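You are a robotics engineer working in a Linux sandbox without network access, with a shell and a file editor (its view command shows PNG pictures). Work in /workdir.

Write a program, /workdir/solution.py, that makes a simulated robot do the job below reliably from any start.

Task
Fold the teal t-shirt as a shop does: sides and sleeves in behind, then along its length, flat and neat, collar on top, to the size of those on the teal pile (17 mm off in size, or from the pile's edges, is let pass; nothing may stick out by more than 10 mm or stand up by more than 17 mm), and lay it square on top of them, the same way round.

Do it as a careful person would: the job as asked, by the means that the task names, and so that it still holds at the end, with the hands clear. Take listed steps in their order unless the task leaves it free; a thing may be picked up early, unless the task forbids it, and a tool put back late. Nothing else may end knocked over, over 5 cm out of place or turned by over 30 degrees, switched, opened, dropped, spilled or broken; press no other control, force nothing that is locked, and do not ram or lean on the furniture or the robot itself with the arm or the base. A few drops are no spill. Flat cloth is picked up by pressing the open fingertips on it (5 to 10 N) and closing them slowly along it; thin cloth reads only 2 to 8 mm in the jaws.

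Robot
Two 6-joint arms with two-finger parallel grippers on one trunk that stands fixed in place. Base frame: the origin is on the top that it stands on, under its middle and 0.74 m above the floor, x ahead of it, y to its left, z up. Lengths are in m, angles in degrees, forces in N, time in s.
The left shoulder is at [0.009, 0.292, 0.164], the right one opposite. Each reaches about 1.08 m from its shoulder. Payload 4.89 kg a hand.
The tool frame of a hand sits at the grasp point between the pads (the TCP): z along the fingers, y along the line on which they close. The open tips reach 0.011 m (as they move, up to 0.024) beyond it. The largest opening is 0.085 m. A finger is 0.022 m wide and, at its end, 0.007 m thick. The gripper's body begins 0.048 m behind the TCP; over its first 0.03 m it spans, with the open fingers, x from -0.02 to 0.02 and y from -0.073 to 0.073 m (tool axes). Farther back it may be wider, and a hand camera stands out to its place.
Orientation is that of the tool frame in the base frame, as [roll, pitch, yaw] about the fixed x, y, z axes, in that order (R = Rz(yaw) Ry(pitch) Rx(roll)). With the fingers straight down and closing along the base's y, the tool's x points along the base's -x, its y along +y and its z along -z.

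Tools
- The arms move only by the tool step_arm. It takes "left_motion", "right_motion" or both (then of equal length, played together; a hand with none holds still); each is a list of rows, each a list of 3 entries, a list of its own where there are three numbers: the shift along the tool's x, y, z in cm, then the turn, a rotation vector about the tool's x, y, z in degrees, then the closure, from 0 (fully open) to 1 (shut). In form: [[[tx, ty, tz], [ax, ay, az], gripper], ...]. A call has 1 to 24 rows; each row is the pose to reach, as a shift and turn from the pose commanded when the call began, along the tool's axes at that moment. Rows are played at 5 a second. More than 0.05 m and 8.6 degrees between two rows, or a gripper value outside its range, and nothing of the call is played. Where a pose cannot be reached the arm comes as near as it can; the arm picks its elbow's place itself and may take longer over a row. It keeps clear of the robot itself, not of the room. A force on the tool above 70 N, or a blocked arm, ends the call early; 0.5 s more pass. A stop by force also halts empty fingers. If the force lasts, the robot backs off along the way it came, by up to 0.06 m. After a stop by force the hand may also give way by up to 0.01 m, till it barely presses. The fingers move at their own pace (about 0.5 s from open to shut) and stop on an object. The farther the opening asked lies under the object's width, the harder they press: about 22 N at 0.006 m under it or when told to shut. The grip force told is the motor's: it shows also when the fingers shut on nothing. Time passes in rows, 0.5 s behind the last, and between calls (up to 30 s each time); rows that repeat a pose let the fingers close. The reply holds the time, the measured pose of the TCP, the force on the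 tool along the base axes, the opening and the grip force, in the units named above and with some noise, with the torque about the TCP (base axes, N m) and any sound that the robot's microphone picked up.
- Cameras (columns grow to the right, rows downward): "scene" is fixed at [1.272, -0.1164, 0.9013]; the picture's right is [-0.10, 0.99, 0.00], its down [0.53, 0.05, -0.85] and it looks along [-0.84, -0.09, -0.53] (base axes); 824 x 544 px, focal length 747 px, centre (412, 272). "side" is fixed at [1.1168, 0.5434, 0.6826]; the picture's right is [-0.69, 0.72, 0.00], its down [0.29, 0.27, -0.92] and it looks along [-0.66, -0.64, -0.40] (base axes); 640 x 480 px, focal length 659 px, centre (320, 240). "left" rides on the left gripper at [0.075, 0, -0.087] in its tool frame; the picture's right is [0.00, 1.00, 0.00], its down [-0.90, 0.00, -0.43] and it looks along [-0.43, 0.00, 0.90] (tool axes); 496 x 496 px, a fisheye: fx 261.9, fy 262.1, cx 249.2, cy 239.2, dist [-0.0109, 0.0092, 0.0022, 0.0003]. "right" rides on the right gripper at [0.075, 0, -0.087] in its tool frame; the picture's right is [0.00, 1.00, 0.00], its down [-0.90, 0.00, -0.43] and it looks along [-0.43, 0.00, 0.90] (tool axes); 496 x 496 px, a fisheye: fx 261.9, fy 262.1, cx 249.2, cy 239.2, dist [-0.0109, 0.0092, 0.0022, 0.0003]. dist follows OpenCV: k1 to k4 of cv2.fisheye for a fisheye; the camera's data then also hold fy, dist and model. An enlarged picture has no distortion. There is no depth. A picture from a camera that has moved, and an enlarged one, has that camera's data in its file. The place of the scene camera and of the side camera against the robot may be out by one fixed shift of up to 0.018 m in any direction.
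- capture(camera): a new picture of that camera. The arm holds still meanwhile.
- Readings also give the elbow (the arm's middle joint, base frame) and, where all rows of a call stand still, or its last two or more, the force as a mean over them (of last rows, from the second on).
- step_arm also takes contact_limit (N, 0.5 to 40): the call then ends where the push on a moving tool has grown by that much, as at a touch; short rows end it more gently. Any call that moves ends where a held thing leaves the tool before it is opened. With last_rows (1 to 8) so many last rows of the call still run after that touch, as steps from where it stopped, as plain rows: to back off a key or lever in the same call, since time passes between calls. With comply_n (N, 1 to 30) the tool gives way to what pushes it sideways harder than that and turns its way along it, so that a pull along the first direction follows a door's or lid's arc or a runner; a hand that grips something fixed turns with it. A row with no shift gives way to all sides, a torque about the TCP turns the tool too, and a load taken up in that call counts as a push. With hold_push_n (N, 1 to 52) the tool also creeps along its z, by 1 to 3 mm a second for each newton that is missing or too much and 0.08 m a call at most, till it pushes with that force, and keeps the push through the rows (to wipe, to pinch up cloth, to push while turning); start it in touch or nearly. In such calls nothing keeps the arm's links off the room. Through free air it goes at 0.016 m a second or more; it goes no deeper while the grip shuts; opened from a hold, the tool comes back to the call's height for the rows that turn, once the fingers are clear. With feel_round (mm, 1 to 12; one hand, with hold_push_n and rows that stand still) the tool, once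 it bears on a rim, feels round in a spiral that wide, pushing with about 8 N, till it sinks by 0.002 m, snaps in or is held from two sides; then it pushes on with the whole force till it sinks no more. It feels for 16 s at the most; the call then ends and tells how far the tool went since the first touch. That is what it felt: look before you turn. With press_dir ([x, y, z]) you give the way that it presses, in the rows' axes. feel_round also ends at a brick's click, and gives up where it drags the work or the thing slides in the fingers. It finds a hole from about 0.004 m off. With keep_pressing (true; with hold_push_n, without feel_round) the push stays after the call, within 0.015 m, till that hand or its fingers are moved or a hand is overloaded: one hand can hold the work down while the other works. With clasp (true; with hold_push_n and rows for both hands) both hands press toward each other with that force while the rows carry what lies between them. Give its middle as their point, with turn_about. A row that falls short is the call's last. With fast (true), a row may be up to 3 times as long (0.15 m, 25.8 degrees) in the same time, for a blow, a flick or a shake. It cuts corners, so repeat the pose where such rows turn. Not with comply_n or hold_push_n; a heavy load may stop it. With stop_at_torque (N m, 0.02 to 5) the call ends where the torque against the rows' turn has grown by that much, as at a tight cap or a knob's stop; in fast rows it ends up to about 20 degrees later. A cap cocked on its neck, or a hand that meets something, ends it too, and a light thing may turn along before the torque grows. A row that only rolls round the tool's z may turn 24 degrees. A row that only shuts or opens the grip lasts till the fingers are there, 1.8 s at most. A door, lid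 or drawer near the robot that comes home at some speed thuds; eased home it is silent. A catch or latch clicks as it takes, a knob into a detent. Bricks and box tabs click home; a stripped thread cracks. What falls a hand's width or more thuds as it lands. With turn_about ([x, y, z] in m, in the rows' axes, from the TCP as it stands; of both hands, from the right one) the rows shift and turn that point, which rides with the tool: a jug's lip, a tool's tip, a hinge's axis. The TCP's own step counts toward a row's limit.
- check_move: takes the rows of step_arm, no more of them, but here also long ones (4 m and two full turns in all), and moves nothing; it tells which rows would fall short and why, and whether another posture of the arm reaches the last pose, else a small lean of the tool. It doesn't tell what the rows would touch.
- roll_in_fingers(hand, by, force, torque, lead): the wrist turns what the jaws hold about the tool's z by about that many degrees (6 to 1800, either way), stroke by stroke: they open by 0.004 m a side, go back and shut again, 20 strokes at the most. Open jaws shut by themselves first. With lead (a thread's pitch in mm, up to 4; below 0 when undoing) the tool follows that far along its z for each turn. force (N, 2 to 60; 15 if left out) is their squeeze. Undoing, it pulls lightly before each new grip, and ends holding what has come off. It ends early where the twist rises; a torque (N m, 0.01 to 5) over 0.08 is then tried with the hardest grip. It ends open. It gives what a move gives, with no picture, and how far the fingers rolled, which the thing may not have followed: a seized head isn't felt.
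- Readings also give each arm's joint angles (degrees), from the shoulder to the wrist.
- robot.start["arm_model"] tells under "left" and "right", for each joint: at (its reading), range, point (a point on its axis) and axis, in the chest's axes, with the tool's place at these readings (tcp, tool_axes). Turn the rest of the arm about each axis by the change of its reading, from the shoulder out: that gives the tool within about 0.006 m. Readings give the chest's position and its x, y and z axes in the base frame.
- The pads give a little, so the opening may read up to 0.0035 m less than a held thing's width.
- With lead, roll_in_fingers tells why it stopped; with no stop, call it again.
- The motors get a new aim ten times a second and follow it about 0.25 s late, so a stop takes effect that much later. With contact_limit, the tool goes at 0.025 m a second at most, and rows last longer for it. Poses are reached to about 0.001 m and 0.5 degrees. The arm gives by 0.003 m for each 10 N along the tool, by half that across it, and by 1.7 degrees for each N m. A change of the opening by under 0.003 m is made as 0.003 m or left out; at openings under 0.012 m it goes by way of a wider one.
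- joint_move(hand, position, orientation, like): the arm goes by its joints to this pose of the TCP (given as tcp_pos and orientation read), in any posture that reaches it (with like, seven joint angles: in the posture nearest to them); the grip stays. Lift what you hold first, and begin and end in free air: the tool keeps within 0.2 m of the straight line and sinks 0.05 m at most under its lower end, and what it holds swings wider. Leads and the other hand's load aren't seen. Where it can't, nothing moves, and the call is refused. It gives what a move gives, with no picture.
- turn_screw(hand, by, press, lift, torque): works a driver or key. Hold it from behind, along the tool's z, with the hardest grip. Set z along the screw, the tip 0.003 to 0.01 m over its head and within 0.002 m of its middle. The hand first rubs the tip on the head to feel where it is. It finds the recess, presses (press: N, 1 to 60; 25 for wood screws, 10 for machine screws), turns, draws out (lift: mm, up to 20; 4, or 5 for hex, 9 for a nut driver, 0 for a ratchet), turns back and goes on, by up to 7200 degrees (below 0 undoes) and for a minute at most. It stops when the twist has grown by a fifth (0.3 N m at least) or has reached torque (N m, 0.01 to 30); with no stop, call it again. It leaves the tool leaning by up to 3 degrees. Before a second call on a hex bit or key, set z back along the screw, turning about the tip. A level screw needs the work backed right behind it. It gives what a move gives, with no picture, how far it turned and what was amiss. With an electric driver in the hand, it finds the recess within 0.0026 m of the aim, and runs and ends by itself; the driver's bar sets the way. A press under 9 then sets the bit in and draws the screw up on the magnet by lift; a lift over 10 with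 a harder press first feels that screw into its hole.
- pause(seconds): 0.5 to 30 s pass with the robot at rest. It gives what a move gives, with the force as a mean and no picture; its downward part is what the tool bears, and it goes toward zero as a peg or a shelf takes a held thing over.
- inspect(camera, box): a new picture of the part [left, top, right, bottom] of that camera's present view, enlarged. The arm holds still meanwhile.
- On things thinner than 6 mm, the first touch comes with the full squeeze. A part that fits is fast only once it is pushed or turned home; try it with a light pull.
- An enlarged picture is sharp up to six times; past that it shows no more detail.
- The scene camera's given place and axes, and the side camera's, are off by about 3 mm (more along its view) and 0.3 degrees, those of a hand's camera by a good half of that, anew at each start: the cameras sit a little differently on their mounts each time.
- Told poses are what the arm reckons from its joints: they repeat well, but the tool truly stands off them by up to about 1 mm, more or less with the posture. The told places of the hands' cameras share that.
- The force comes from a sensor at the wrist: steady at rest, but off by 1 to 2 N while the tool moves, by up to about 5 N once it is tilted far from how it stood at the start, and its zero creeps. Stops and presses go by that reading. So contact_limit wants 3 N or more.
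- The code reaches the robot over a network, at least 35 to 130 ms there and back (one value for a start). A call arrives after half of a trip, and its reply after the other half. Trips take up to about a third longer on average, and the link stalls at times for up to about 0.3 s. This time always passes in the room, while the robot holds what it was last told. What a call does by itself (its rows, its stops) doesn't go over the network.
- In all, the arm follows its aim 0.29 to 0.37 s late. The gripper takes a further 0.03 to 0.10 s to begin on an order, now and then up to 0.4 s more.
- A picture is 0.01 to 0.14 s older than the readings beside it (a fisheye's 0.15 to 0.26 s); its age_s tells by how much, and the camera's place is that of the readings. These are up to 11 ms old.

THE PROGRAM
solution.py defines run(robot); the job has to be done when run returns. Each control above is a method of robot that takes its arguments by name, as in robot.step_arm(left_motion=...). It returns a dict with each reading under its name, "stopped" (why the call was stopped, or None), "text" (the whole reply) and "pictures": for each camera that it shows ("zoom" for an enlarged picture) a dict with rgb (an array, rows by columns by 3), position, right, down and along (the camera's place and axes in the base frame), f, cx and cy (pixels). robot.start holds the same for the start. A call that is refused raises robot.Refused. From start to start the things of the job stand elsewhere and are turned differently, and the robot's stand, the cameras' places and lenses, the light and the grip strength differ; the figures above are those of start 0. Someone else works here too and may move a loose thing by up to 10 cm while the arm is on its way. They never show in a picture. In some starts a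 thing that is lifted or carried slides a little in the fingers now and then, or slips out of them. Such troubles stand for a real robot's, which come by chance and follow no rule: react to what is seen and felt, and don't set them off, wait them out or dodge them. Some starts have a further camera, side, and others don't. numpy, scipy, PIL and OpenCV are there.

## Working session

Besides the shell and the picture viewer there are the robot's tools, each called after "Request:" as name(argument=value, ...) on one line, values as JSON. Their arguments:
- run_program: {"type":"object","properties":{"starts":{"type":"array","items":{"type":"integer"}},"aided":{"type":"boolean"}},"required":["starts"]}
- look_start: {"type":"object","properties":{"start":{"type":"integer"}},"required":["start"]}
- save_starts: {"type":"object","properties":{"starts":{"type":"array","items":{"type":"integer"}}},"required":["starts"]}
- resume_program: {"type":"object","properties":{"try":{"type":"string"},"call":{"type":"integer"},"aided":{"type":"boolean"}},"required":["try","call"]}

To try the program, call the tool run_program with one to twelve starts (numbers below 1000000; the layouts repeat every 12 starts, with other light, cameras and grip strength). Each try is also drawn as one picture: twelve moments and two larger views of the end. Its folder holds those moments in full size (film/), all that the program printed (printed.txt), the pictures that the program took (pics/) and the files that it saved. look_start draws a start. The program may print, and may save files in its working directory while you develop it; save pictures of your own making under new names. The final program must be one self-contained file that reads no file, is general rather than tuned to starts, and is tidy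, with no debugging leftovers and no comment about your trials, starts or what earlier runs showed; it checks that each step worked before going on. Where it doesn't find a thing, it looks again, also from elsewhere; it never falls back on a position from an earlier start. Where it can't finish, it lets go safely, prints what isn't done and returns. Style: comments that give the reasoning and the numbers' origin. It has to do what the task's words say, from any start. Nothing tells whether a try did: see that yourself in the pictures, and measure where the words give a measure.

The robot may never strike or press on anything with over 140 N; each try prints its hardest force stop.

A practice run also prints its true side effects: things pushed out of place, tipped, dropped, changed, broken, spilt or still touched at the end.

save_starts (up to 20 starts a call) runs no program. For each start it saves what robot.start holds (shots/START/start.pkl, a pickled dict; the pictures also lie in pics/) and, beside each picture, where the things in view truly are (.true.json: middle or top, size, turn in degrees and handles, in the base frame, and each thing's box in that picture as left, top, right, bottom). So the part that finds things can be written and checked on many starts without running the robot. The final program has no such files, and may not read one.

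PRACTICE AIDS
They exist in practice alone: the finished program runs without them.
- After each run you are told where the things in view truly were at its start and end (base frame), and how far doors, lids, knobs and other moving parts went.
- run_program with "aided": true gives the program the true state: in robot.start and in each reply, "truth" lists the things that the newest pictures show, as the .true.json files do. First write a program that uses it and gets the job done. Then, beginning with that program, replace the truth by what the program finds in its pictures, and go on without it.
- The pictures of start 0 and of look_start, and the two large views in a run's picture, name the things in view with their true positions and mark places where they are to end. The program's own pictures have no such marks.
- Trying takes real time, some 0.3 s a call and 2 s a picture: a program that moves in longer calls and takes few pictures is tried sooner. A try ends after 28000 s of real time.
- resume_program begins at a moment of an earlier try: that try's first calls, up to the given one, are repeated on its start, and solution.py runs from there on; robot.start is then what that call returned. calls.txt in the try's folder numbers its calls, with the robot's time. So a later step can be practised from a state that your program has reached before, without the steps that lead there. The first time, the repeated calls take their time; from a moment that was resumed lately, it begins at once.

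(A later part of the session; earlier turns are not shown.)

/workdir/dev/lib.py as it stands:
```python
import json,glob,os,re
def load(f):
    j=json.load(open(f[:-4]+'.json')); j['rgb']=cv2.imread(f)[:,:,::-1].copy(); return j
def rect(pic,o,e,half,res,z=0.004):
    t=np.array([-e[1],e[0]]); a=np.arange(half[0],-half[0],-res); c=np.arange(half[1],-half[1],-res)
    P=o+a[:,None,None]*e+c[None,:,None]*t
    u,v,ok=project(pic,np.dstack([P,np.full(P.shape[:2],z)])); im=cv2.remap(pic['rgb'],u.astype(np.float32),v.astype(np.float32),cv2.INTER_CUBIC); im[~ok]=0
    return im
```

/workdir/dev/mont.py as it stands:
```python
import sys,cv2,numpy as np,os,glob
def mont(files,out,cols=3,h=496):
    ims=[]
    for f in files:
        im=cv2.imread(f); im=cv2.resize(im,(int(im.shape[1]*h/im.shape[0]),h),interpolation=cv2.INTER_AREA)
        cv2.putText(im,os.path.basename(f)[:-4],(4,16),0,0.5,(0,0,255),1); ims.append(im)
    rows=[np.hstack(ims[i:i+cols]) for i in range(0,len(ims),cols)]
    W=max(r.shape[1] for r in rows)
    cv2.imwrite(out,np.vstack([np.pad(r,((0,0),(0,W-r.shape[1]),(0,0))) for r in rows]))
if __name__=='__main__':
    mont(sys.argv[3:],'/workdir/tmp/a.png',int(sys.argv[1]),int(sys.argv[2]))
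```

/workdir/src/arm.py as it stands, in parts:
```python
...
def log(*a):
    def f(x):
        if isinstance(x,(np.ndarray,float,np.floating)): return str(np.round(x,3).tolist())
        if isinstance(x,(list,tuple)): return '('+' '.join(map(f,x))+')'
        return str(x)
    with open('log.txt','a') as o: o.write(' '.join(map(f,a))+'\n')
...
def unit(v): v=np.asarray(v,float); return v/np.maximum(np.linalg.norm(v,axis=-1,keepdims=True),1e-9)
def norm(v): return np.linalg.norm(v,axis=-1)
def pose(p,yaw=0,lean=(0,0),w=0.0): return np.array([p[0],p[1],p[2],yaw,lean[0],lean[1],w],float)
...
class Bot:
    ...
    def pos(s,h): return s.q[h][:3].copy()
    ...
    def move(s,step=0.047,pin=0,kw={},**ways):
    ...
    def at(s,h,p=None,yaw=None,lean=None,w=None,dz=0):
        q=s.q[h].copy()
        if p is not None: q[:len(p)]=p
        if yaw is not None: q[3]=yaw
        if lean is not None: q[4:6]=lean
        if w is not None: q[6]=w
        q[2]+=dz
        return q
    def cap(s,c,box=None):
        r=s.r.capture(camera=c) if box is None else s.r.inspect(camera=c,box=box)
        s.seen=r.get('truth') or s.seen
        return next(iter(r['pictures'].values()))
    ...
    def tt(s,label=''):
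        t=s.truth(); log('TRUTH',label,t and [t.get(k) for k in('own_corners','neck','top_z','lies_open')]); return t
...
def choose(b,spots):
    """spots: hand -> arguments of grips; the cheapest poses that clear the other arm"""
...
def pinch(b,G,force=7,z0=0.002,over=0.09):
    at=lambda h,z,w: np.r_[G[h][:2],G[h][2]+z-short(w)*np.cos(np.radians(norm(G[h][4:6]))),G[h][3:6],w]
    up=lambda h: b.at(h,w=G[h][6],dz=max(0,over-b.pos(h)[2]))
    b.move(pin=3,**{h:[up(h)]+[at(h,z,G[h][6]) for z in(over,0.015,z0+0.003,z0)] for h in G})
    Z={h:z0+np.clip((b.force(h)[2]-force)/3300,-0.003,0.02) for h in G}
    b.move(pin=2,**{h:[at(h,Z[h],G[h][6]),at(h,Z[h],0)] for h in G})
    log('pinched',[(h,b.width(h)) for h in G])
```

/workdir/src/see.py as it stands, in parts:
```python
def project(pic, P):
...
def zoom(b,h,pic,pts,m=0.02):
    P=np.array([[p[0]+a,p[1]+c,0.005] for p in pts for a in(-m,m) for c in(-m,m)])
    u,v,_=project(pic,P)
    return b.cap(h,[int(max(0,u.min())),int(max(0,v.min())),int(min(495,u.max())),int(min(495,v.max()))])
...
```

View /workdir/start0/pics/000_scene.png

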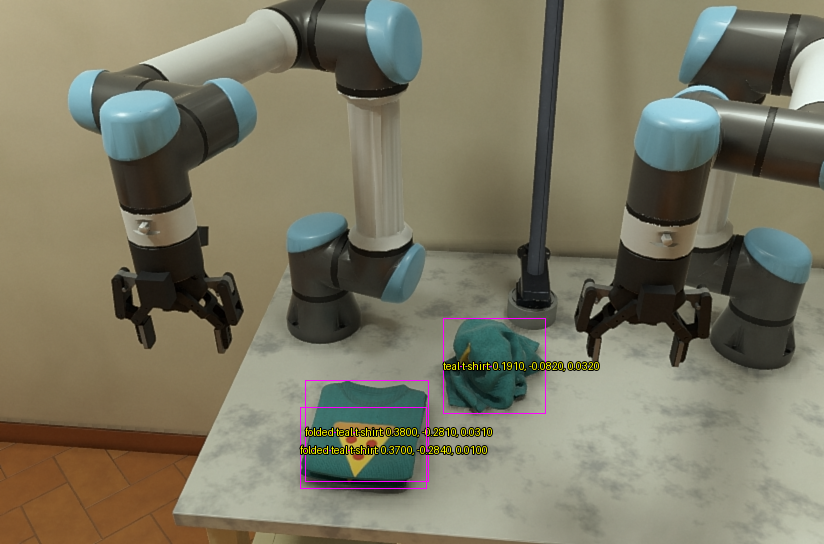

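View /workdir/tmp/a.png

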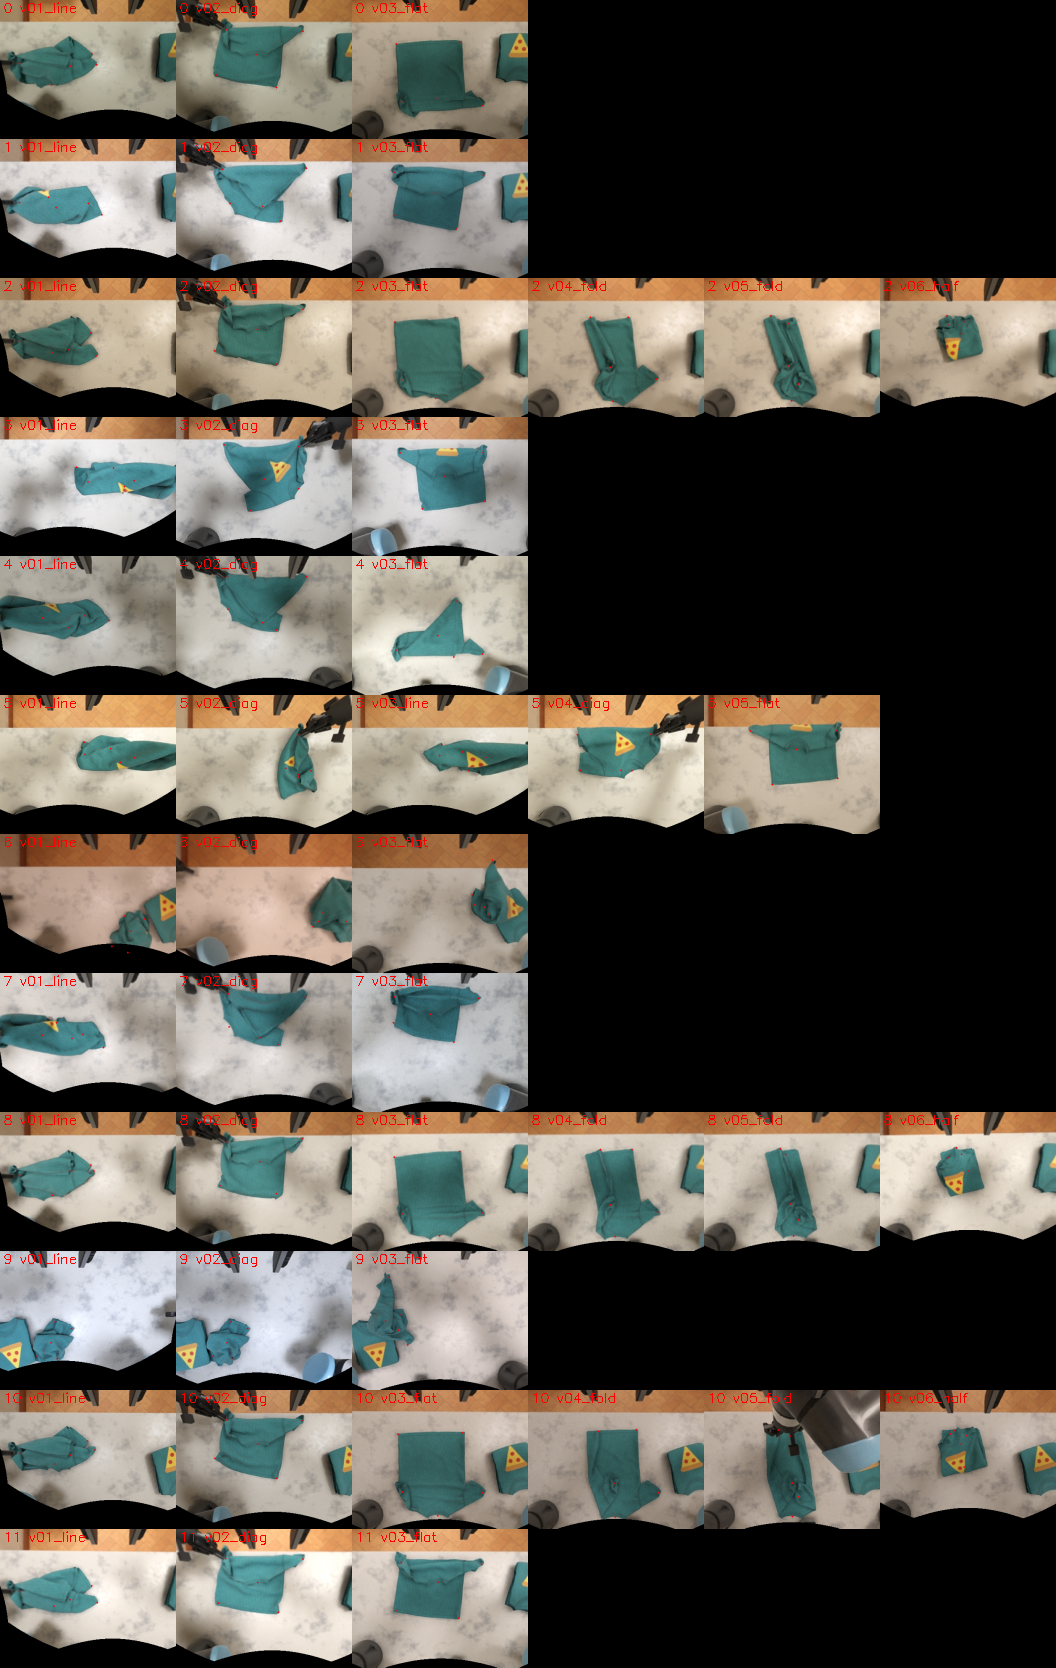

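```bash
cd /workdir; cat runs/009_start10/calls.txt | cut -c1-150 | tail -32; tail -12 runs/009_start10/log.txt | cut -c1-260; cat runs/009_start10/printed.txt | tail; python3 - <<'E'
import json,glob
for f in sorted(glob.glob('shots/10/**/*.true.json',recursive=True))[:1]:
    print(json.dumps(json.load(open(f))))
E
ls runs/009_start10/pics
```

```text
38 64.6 s step_arm
39 65.7 s step_arm
40 67.5 s step_arm
41 67.6 s capture
42 69.3 s step_arm
43 71.5 s step_arm
44 71.6 s capture
45 71.8 s inspect
46 75.5 s step_arm
47 77.2 s step_arm
48 80.2 s step_arm
49 80.3 s capture
50 82.0 s step_arm
51 85.2 s step_arm
52 86.3 s step_arm
53 88.2 s step_arm
54 88.2 s capture
55 89.7 s step_arm
56 90.8 s step_arm
57 90.9 s capture
58 91.1 s inspect
59 91.8 s step_arm
60 95.7 s step_arm
61 97.4 s step_arm
62 101.3 s step_arm
63 101.4 s capture
64 103.0 s step_arm
65 106.5 s step_arm
66 106.6 s capture
67 106.7 s inspect
68 106.8 s capture
69 106.9 s capture
TEXT (right hand out of reach, approached as far as the arm can: row 2 (row 2: the arm would meet the other arm; short by 0.042 m and 1.0 degrees))
TRUTH fold (((0.47 0.136 0.007) (0.442 0.081 0.013) (0.152 0.04 0.015) (0.219 0.069 0.024)) (0.058 0.069 0.002) 0.037 0.55)
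  step 8 plan 0.01 real 0.5 clock 91.8 stopped in row 1 (left hand): the arm was blocked (arm near the other arm); the commanded pose is now the measured one err 0.236 (l [0.35, 0.22, 0.25, -60.0, 0.0, 0.0] [0.0, -0.1, -0.5] 0.04) (r [0.35, -0.08, 0.25, 60.0, 
TEXT (left hand out of reach, approached as far as the arm can: row 1 (row 1: the arm would meet the other arm; short by 0.021 m and 5.0 degrees) right hand out of reach, approached as far as the arm can: row 1 (row 1: the arm would meet the other arm; short b
length ([0.068, 0.111, 0.0, -78.08, 0.0, -0.0, 0.04] [0.099, -0.03, 0.001, 101.92, -1.239, 5.871, 0.04])
  step 16 plan 0.05 real 4.4 clock 95.7 None err 0.002 (l [0.068, 0.111, -0.0, -78.08, 0.0, 0.0] [-0.6, 1.4, 5.7] 0.04) (r [0.099, -0.03, 0.001, 101.92, -1.239, 5.871] [-0.3, -0.9, 5.3] 0.04)
  step 2 plan 0.00 real 8.3 clock 97.4 None err 0.002 (l [0.068, 0.111, 0.002, -78.08, 0.0, 0.0] [-0.8, 0.7, 6.7] 0.003) (r [0.099, -0.03, 0.003, 101.92, -1.239, 5.871] [1.2, 0.8, 5.9] 0.004)
pinched ((left 0.003) (right 0.004))
  step 16 plan 0.03 real 17.6 clock 101.3 None err 0.001 (l [0.42, 0.185, 0.02, -78.08, 0.0, 0.0] [-0.4, -0.4, 0.4] 0.002) (r [0.449, 0.044, 0.02, 101.92, -1.239, 5.871] [-0.2, 0.5, 1.1] 0.004)
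  step 4 plan 0.00 real 6.4 clock 103.0 None err 0.000 (l [0.449, 0.191, 0.11, -78.08, 0.0, 0.0] [0.3, 0.3, -0.8] 0.03) (r [0.479, 0.05, 0.11, 101.92, -1.239, 5.871] [0.1, -0.3, -0.2] 0.03)
  step 14 plan 0.01 real 2.6 clock 106.5 None err 0.001 (l [0.38, 0.07, 0.3, 0.0, 0.0, 0.0] [0.1, 0.3, -0.5] 0.04) (r [0.42, -0.42, 0.28, -0.0, 0.0, 0.0] [-0.4, 0.1, 0.5] 0.04)
TRUTH half (((0.468 0.138 0.008) (0.445 0.077 0.008) (0.405 0.104 0.007) (0.295 0.091 0.013)) (0.451 0.156 0.025) 0.05 0.29)
{"time_s": 0.0, "things": [{"name": "teal t-shirt", "centre": [0.296, -0.044, 0.032], "corners": [[0.4, -0.049, 0.011], [0.249, 0.073, 0.012], [0.186, -0.02, 0.006], [0.365, -0.143, 0.004]], "top_z": 0.108, "own_corners": [[0.382, -0.032, 0.002], [0.304, -0.047, 0.002], [0.251, 0.057, 0.001], [0.35, -0.12, 0.001]], "lies_open": 0.21, "neck": [0.207, -0.012, 0.002], "box": [-8, -24, 144, 130]}, {"name": "folded teal t-shirt", "centre": [0.284, -0.27, 0.031], "size": [0.189, 0.229, 0.021], "yaw": 107.0, "tilt": 0, "foot_top_z": [0.021, 0.042], "box": [-40, -9, 67, 145]}, {"name": "folded teal t-shirt", "centre": [0.275, -0.282, 0.01], "size": [0.189, 0.229, 0.021], "yaw": 104.0, "tilt": 0, "foot_top_z": [-0.002, 0.022], "box": [-29, -3, 67, 139]}]}
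000_left.json
000_left.png
000_right.json
000_right.png
000_scene.json
000_scene.png
000_side.json
000_side.png
008_right.json
008_right.png
011_right.json
011_right.png
012_zoom.json
012_zoom.png
017_scene.json
017_scene.png
021_right.json
021_right.png
022_zoom.json
022_zoom.png
029_scene.json
029_scene.png
030_left.json
030_left.png
031_right.json
031_right.png
032_side.json
032_side.png
038_left.json
038_left.png
039_zoom.json
039_zoom.png
044_scene.json
044_scene.png
050_scene.json
050_scene.png
053_left.json
053_left.png
054_zoom.json
054_zoom.png
059_scene.json
059_scene.png
065_scene.json
065_scene.png
068_left.json
068_left.png
069_zoom.json
069_zoom.png
076_scene.json
076_scene.png
079_left.json
079_left.png
080_zoom.json
080_zoom.png
082_scene.json
082_scene.png
083_side.json
083_side.png
```

```bash
cd /workdir; python3 - <<'E'
import sys; sys.path.insert(0,'dev')
import numpy as np,cv2,glob
exec(open('src/see.py').read()); exec(open('dev/lib.py').read())
ims=[]
for s in (10,8):
    fs=sorted(glob.glob(f'runs/009_start{s}/pics/*_zoom.png'))[2:]
    print(fs)
    ims.append(np.hstack([rect(load(f),np.array([0.28,0.07]),np.array([1.,0]),(0.27,0.25),0.00125) for f in fs]))
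cv2.imwrite('tmp/a.png',np.vstack(ims)[:,:,::-1])
E
```

```text
['runs/009_start10/pics/039_zoom.png', 'runs/009_start10/pics/054_zoom.png', 'runs/009_start10/pics/069_zoom.png', 'runs/009_start10/pics/080_zoom.png']
['runs/009_start8/pics/038_zoom.png', 'runs/009_start8/pics/048_zoom.png', 'runs/009_start8/pics/058_zoom.png', 'runs/009_start8/pics/070_zoom.png']
```

View /workdir/tmp/a.png

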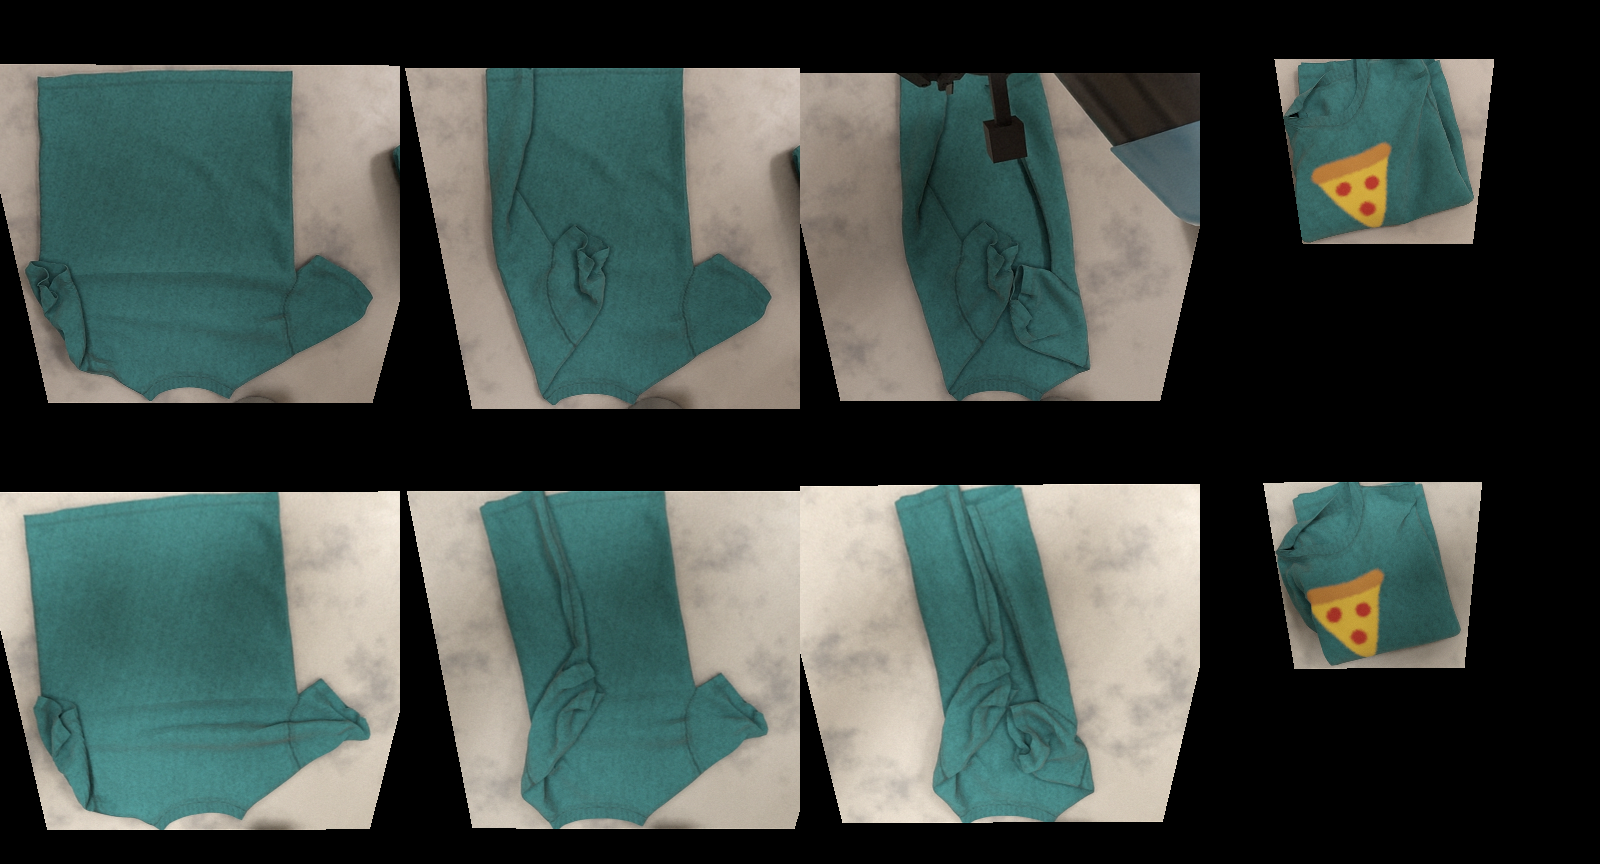

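```bash
cd /workdir; python3 - <<'E'
import sys; sys.path.insert(0,'dev')
import numpy as np,cv2,glob
exec(open('src/see.py').read()); exec(open('dev/lib.py').read())
ims=[]
for f,c in (('runs/009_start10/pics/083_side.png',(0.37,0.09,0.02)),('runs/009_start10/pics/082_scene.png',(0.37,0.09,0.02)),('runs/009_start10/pics/076_scene.png',(0.37,0.09,0.02)),('runs/009_start10/pics/065_scene.png',(0.27,0.09,0.02))):
    p=load(f); u,v,_=project(p,np.array(c)); ims.append(cv2.resize(cv2.getRectSubPix(p['rgb'],(260,200),(float(u),float(v))),None,fx=2.5,fy=2.5,interpolation=cv2.INTER_CUBIC))
cv2.imwrite('tmp/a.png',np.vstack([np.hstack(ims[:2]),np.hstack(ims[2:])])[:,:,::-1])
E
sed -n 24,40p runs/009_start10/calls.txt; grep -n TRUTH runs/009_start10/log.txt | cut -c1-200
```

```text
24 40.1 s capture
25 40.2 s capture
26 40.2 s capture
27 42.3 s step_arm
28 46.2 s step_arm
29 48.3 s step_arm
30 51.0 s step_arm
31 51.0 s capture
32 51.2 s inspect
33 54.7 s step_arm
34 56.5 s step_arm
35 59.5 s step_arm
36 59.6 s capture
37 61.3 s step_arm
38 64.6 s step_arm
39 65.7 s step_arm
40 67.5 s step_arm
1:TRUTH start (((0.382 -0.032 0.002) (0.304 -0.047 0.002) (0.251 0.057 0.001) (0.35 -0.12 0.001)) (0.207 -0.012 0.002) 0.108 0.21)
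8:TRUTH hang (((0.338 -0.121 0.313) (0.408 -0.034 0.148) (0.361 -0.089 0.164) (0.361 -0.07 0.555)) (0.312 -0.028 0.373) 0.573 0.12)
10:TRUTH line (((0.35 0.213 0.033) (0.418 0.134 0.004) (0.376 0.099 0.006) (0.361 0.458 0.025)) (0.308 0.287 0.003) 0.053 0.35)
15:TRUTH diag hung (((0.298 0.349 0.1) (0.26 0.055 0.056) (0.225 -0.052 0.369) (0.23 0.31 0.364)) (0.188 0.162 0.271) 0.385 0.24)
18:TRUTH diag (((0.337 0.367 0.002) (0.24 0.073 0.01) (0.517 -0.048 0.016) (0.521 0.308 0.015)) (0.404 0.162 0.006) 0.046 0.58)
28:TRUTH hung (((0.407 0.28 0.156) (0.361 -0.014 0.132) (0.363 -0.134 0.427) (0.362 0.271 0.414)) (0.297 0.085 0.358) 0.438 0.25)
33:TRUTH flat (((0.45 0.272 0.012) (0.458 -0.035 0.004) (0.172 -0.13 0.008) (0.177 0.249 0.014)) (0.062 0.082 0.002) 0.04 0.86)
48:TRUTH fold (((0.464 0.155 0.007) (0.472 -0.024 0.004) (0.172 -0.13 0.008) (0.216 0.081 0.023)) (0.055 0.076 0.002) 0.036 0.7)
64:TRUTH fold (((0.47 0.136 0.007) (0.442 0.081 0.013) (0.152 0.04 0.015) (0.219 0.069 0.024)) (0.058 0.069 0.002) 0.037 0.55)
74:TRUTH half (((0.468 0.138 0.008) (0.445 0.077 0.008) (0.405 0.104 0.007) (0.295 0.091 0.013)) (0.451 0.156 0.025) 0.05 0.29)
```

View /workdir/tmp/a.png

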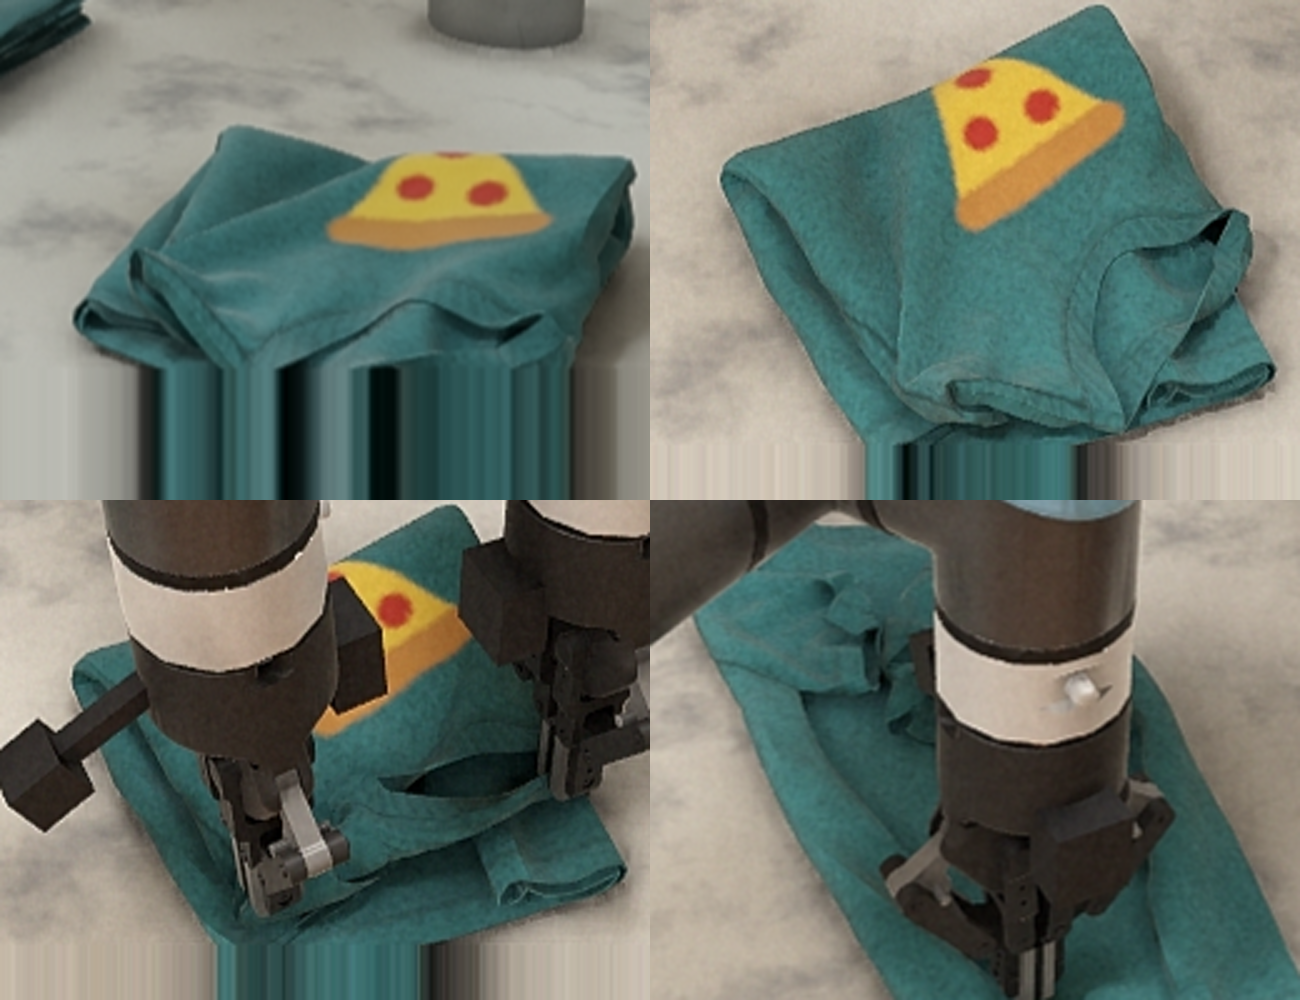

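```bash
cd /workdir; cat > dev/r0.py <<'E'
def let_go(b,away,w=0.03):
    b.move(**{h:[b.at(h,w=w),b.at(h,w=w)+np.r_[0.015*np.array(v[:2]),0.008,0,0,0,0],b.at(h,w=w)+np.r_[0.03*np.array(v[:2]),0.09,0,0,0,0]] for h,v in away.items()})
def park(h): return pose([0.42,0.42*SIDE[h],0.28],0,w=0.04)
def run(robot):
    try: go(robot,Bot(robot))
    except Exception:
        import traceback; log(traceback.format_exc())
def snap(b,h,c,r=0.16):
    pic=b.cap(h); b.tt('snap'); return zoom(b,h,pic,[c],r)
def shot(b,cam,c,r=0.16):
    pic=b.cams[cam]; u,v,_=project(pic,np.array(c)); k=r*pic['f']/norm(np.array(c)-pic['position']); H,W=pic['rgb'].shape[:2]
    b.cap(cam,[int(max(0,u-k)),int(max(0,v-k)),int(min(W-1,u+k)),int(min(H-1,v+k))]); b.tt(cam)
E
cat > dev/r1.py <<'E'
def go(robot,b):
    b.cams={c:b.cap(c) for c in('scene','side')}
    e=np.array([0.973,0.23]); m=np.array([0.277,0.085]); H='left'
    b.move(right=pose([0.3,-0.68,0.3],0,w=0.04))
    G=choose(b,{H:(m+0.012*e,e,2,0.06,-90)}); log(G); pinch(b,G,z0=0.006)
    shot(b,'side',(0.35,0.09,0.03))
    p=b.pos(H); b.move(left=[b.at(H,p[:2]+0.03*e,dz=0.1),b.at(H,p[:2]+0.1*e,dz=0.2),b.at(H,p[:2]+0.16*e,dz=0.3)])
    b.move(left=[b.at(H)]*3)
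    shot(b,'side',b.pos(H)-[0,0,0.11]); shot(b,'scene',b.pos(H)-[0,0,0.11])
    f=np.array([0.956,0.292]); c=np.array([0.284,-0.27]); goal=c+0.1145*f; yaw=107
    q=lambda a,z,lean=0: pose([*(goal-a*f),z],yaw,lean*f)
    b.move(left=[pose([0.33,-0.1,0.32],yaw),q(0.24,0.3)]+[q(0.24,0.3)]*3)
    shot(b,'scene',(0.25,-0.27,0.12),0.2)
    b.move(step=0.025,left=[q(0.23,0.26,-10),q(0.12,0.15,-25)]); shot(b,'scene',(0.28,-0.27,0.06),0.2)
    b.move(step=0.025,left=[q(0.05,0.08,-35),q(0.015,0.052,-40)]); shot(b,'scene',(0.28,-0.27,0.06),0.2)
    let_go(b,{H:f},0.04)
    b.move(left=pose([0.36,-0.27,0.3],0,w=0.04)); snap(b,H,c); shot(b,'side',(0.28,-0.27,0.05))
E
cat src/arm.py src/see.py dev/r0.py dev/r1.py > solution.py
```

```text
(no output)
```

Request:
resume_program(try="009_start10", call=65, aided=true)

```text
start 10: the program ran to its end; ended at 118 s after 10 calls; force stops 0; side effects: shirt is still touched; picture: runs/010_start10/film.png
truly, at the start (base frame, m): teal t-shirt middle [0.296, -0.044, 0.032], its own corners (two of the hem, then the upper outer ends) [[0.382, -0.032, 0.002], [0.304, -0.047, 0.002], [0.251, 0.057, 0.001], [0.35, -0.12, 0.001]], the middle of its top edge [0.207, -0.012, 0.002], 21% lying open; folded teal t-shirt middle [0.284, -0.27, 0.031], turned 107.0 degrees; folded teal t-shirt middle [0.275, -0.282, 0.01], turned 104.0 degrees
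truly, at the end (base frame, m): teal t-shirt middle [0.442, 0.123, 0.224], its own corners (two of the hem, then the upper outer ends) [[0.41, 0.146, 0.065], [0.414, 0.047, 0.081], [0.468, 0.111, 0.152], [0.445, 0.12, 0.303]], the middle of its top edge [0.492, 0.151, 0.158], 12% lying open
```

```bash
cd /workdir; cut -c1-260 runs/010_start10/log.txt; python3 dev/mont.py 3 450 runs/010_start10/pics/*zoom.png
```

```text
  step 7 plan 0.01 real 1.3 clock 108.8 None err 0.001 (r [0.3, -0.68, 0.3, 0.0, 0.0, 0.0] [0.0, 0.3, 0.5] 0.04)
{'left': array([ 2.88676000e-01,  8.77600000e-02,  0.00000000e+00, -7.72004157e+01,
        0.00000000e+00, -0.00000000e+00,  6.00000000e-02])}
  step 15 plan 0.01 real 6.8 clock 112.7 None err 0.002 (l [0.289, 0.088, 0.0, -77.2, 0.0, 0.0] [-0.5, 0.1, 3.5] 0.061)
  step 2 plan 0.01 real 12.8 clock 114.3 None err 0.002 (l [0.289, 0.088, 0.005, -77.2, 0.0, 0.0] [-0.5, -0.5, 3.4] 0.008)
pinched ((left 0.008))
TRUTH side (((0.45 0.136 0.007) (0.428 0.075 0.008) (0.386 0.1 0.007) (0.289 0.084 0.005)) (0.428 0.143 0.028) 0.054 0.27)
  step 9 plan 0.01 real 17.4 clock 117.0 None err 0.001 (l [0.444, 0.125, 0.305, -77.2, 0.0, 0.0] [0.0, -0.1, -1.1] 0.008)
  step 3 plan 0.01 real 7.1 clock 118.3 None err 0.001 (l [0.444, 0.125, 0.305, -77.2, 0.0, 0.0] [-0.3, 0.1, -1.0] 0.008)
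TRUTH side (((0.413 0.148 0.065) (0.415 0.048 0.081) (0.47 0.111 0.152) (0.445 0.12 0.303)) (0.494 0.151 0.158) 0.335 0.12)
TRUTH scene (((0.41 0.146 0.065) (0.414 0.047 0.081) (0.468 0.111 0.152) (0.445 0.12 0.303)) (0.492 0.151 0.158) 0.335 0.12)
STRAIN 0.08 {'left': [0.164, -0.307, 0.3, 107.0, -63.527, -8.897, 0.0], 'right': [0.3, -0.68, 0.3, 0.0, 0.0, 0.0, 0.04]}
Traceback (most recent call last):
  File "solution.py", line 230, in run
    try: go(robot,Bot(robot))
         ~~^^^^^^^^^^^^^^^^^^
  File "solution.py", line 249, in go
    b.move(left=[pose([0.33,-0.1,0.32],yaw),q(0.24,0.3)]+[q(0.24,0.3)]*3)
    ~~~~~~^^^^^^^^^^^^^^^^^^^^^^^^^^^^^^^^^^^^^^^^^^^^^^^^^^^^^^^^^^^^^^^
  File "solution.py", line 97, in move
    if worst>0.02: raise Blocked('no clear way')
                   ^^^^^^^^^^^^^^^^^^^^^^^^^^^^^
<run_path>.Blocked: no clear way
```

View /workdir/tmp/a.png

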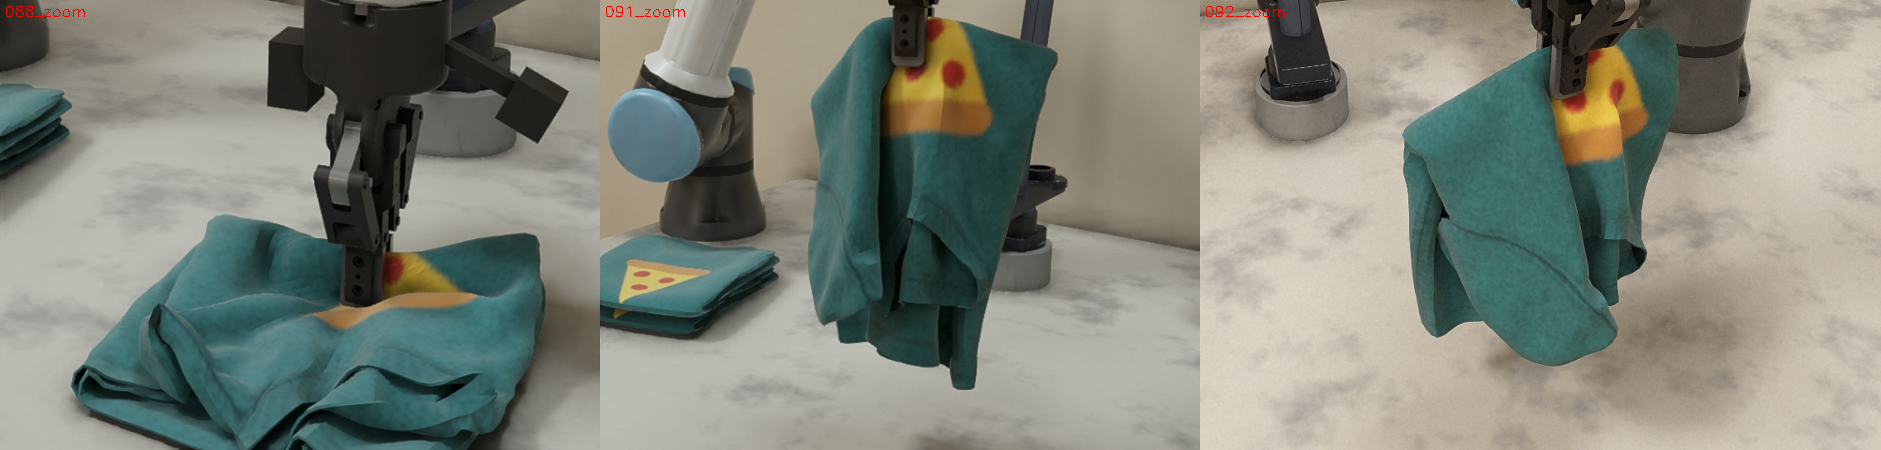

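```bash
cd /workdir; cat > dev/r2.py <<'E'
def yaw_of(v): return np.degrees(np.arctan2(v[1],v[0]))
def dirv(a): return np.array([np.cos(np.radians(a)),np.sin(np.radians(a))])
def go(robot,b):
    b.cams={c:robot_pic for c,robot_pic in((c,b.cap(c)) for c in('scene','side'))}
    e=np.array([0.973,0.23]); t=np.array([-0.23,0.973]); m=np.array([0.277,0.085]); H='right'; c=np.array([0.284,-0.27])
    b.move(left=park('left'))
    if VAR==1:
        p=m+0.09*e-0.095*t; G=choose(b,{H:(p+0.012*t,t,2,0.05,10)}); pinch(b,G,z0=0.005); p=b.pos(H)[:2]; y=b.q[H][3]
        path=[pose([*(p-0.02*t),0.02],y),pose([0.33,-0.07,0.05],y+4,(0,-15)),pose([0.32,-0.14,0.085],y+4,(0,-25)),pose([0.305,-0.2,0.085],y+4,(0,-25)),pose([0.305,-0.28,0.065],y+4,(0,-25)),pose([0.311,-0.35,0.052],y+4,(0,-25))]; away=-t
    if VAR==2:
        p=m-0.10*t; v=unit(e*0.7+t*0.7); G=choose(b,{H:(p+0.018*v,v,2,0.05,-30)}); pinch(b,G,z0=0.005); p=b.pos(H)[:2]; y=b.q[H][3]
        path=[pose([*(p-0.02*v),0.02],y),pose([0.28,-0.08,0.05],y+15,(0,-15)),pose([0.27,-0.14,0.075],y+15,(0,-25)),pose([0.255,-0.2,0.075],y+15,(0,-25)),pose([0.23,-0.28,0.06],y+10,(0,-25)),pose([0.21,-0.37,0.052],y+5,(0,-25))]; away=-v
    if VAR==3:
        G=choose(b,{H:(m+0.008*e,e,2,0.05,-60)}); pinch(b,G,z0=0.005); p=b.pos(H)[:2]; y=b.q[H][3]
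        b.move(step=0.03,right=[pose([*(p-0.02*e),0.015],y),pose([0.22,0.04,0.015],y+25),pose([0.215,-0.02,0.015],y+55)]); shot(b,'scene',(0.28,0.03,0.03),0.2)
        path=[pose([0.22,-0.05,0.025],y+70),pose([0.235,-0.10,0.05],y+85,(0,-15)),pose([0.25,-0.16,0.08],y+92,(0,-25)),pose([0.27,-0.22,0.08],y+94,(0,-25)),pose([0.29,-0.29,0.062],y+94,(0,-25)),pose([0.311,-0.36,0.052],y+94,(0,-25))]; away=-t
    for k in(0,2,4):
        b.move(step=0.025,right=path[k:k+2]); shot(b,'scene',b.pos(H)+[0,0.07,-0.02],0.2)
    let_go(b,{H:away},0.04)
    b.move(right=pose([0.38,-0.27,0.3],0,w=0.04)); snap(b,H,c); shot(b,'side',(0.28,-0.27,0.05))
E
mk(){ (cat src/arm.py src/see.py dev/r0.py; echo "VAR=$2"; cat dev/$1.py) > solution.py; }; mk r2 1; declare -f mk > dev/mk.sh
```

```text
(no output)
```

Request:
resume_program(try="009_start10", call=65, aided=true)

```text
start 10: the program ran to its end; ended at 126 s after 16 calls; force stops 0; side effects: none; picture: runs/011_start10/film.png
truly, at the start (base frame, m): teal t-shirt middle [0.296, -0.044, 0.032], its own corners (two of the hem, then the upper outer ends) [[0.382, -0.032, 0.002], [0.304, -0.047, 0.002], [0.251, 0.057, 0.001], [0.35, -0.12, 0.001]], the middle of its top edge [0.207, -0.012, 0.002], 21% lying open; folded teal t-shirt middle [0.284, -0.27, 0.031], turned 107.0 degrees; folded teal t-shirt middle [0.275, -0.282, 0.01], turned 104.0 degrees
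truly, at the end (base frame, m): teal t-shirt middle [0.301, -0.286, 0.041], its own corners (two of the hem, then the upper outer ends) [[0.418, -0.265, 0.03], [0.379, -0.321, 0.051], [0.339, -0.293, 0.049], [0.241, -0.282, 0.048]], the middle of its top edge [0.401, -0.244, 0.031], 25% lying open; folded teal t-shirt middle [0.286, -0.373, 0.031], turned 99.0 degrees; folded teal t-shirt middle [0.276, -0.373, 0.01], turned 96.0 degrees
```

```bash
cd /workdir; . dev/mk.sh; mk r2 2
```

```text
(no output)
```

Request:
resume_program(try="009_start10", call=65, aided=true)

```text
start 10: the program ran to its end; ended at 125 s after 16 calls; force stops 0; side effects: shirt pile was pushed out of place; picture: runs/012_start10/film.png
truly, at the start (base frame, m): teal t-shirt middle [0.296, -0.044, 0.032], its own corners (two of the hem, then the upper outer ends) [[0.382, -0.032, 0.002], [0.304, -0.047, 0.002], [0.251, 0.057, 0.001], [0.35, -0.12, 0.001]], the middle of its top edge [0.207, -0.012, 0.002], 21% lying open; folded teal t-shirt middle [0.284, -0.27, 0.031], turned 107.0 degrees; folded teal t-shirt middle [0.275, -0.282, 0.01], turned 104.0 degrees
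truly, at the end (base frame, m): teal t-shirt middle [0.226, -0.282, 0.036], its own corners (two of the hem, then the upper outer ends) [[0.326, -0.232, 0.014], [0.307, -0.278, 0.05], [0.257, -0.264, 0.041], [0.17, -0.307, 0.033]], the middle of its top edge [0.302, -0.209, 0.024], 28% lying open; folded teal t-shirt middle [0.27, -0.379, 0.031], turned 121.0 degrees; folded teal t-shirt middle [0.263, -0.373, 0.01], turned 118.0 degrees
```

```bash
cd /workdir; . dev/mk.sh; mk r2 3
```

```text
(no output)
```

Request:
resume_program(try="009_start10", call=65, aided=true)

```text
start 10: the program ran to its end; ended at 128 s after 18 calls; force stops 0; side effects: none; picture: runs/013_start10/film.png
truly, at the start (base frame, m): teal t-shirt middle [0.296, -0.044, 0.032], its own corners (two of the hem, then the upper outer ends) [[0.382, -0.032, 0.002], [0.304, -0.047, 0.002], [0.251, 0.057, 0.001], [0.35, -0.12, 0.001]], the middle of its top edge [0.207, -0.012, 0.002], 21% lying open; folded teal t-shirt middle [0.284, -0.27, 0.031], turned 107.0 degrees; folded teal t-shirt middle [0.275, -0.282, 0.01], turned 104.0 degrees
truly, at the end (base frame, m): teal t-shirt middle [0.288, -0.298, 0.036], its own corners (two of the hem, then the upper outer ends) [[0.24, -0.201, 0.007], [0.292, -0.217, 0.008], [0.279, -0.258, 0.016], [0.307, -0.363, 0.048]], the middle of its top edge [0.239, -0.228, 0.028], 25% lying open; folded teal t-shirt middle [0.319, -0.405, 0.031], turned 104.0 degrees; folded teal t-shirt middle [0.305, -0.402, 0.01], turned 102.0 degrees
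```

```bash
cd /workdir; grep -h -E "STRAIN|Error|Blocked|pinched|TEXT" runs/01[123]_start10/log.txt | cut -c1-200; python3 dev/mont.py 5 330 runs/01[123]_start10/pics/*zoom.png
```

```text
pinched ((right 0.008))
pinched ((right 0.009))
pinched ((right 0.008))
```

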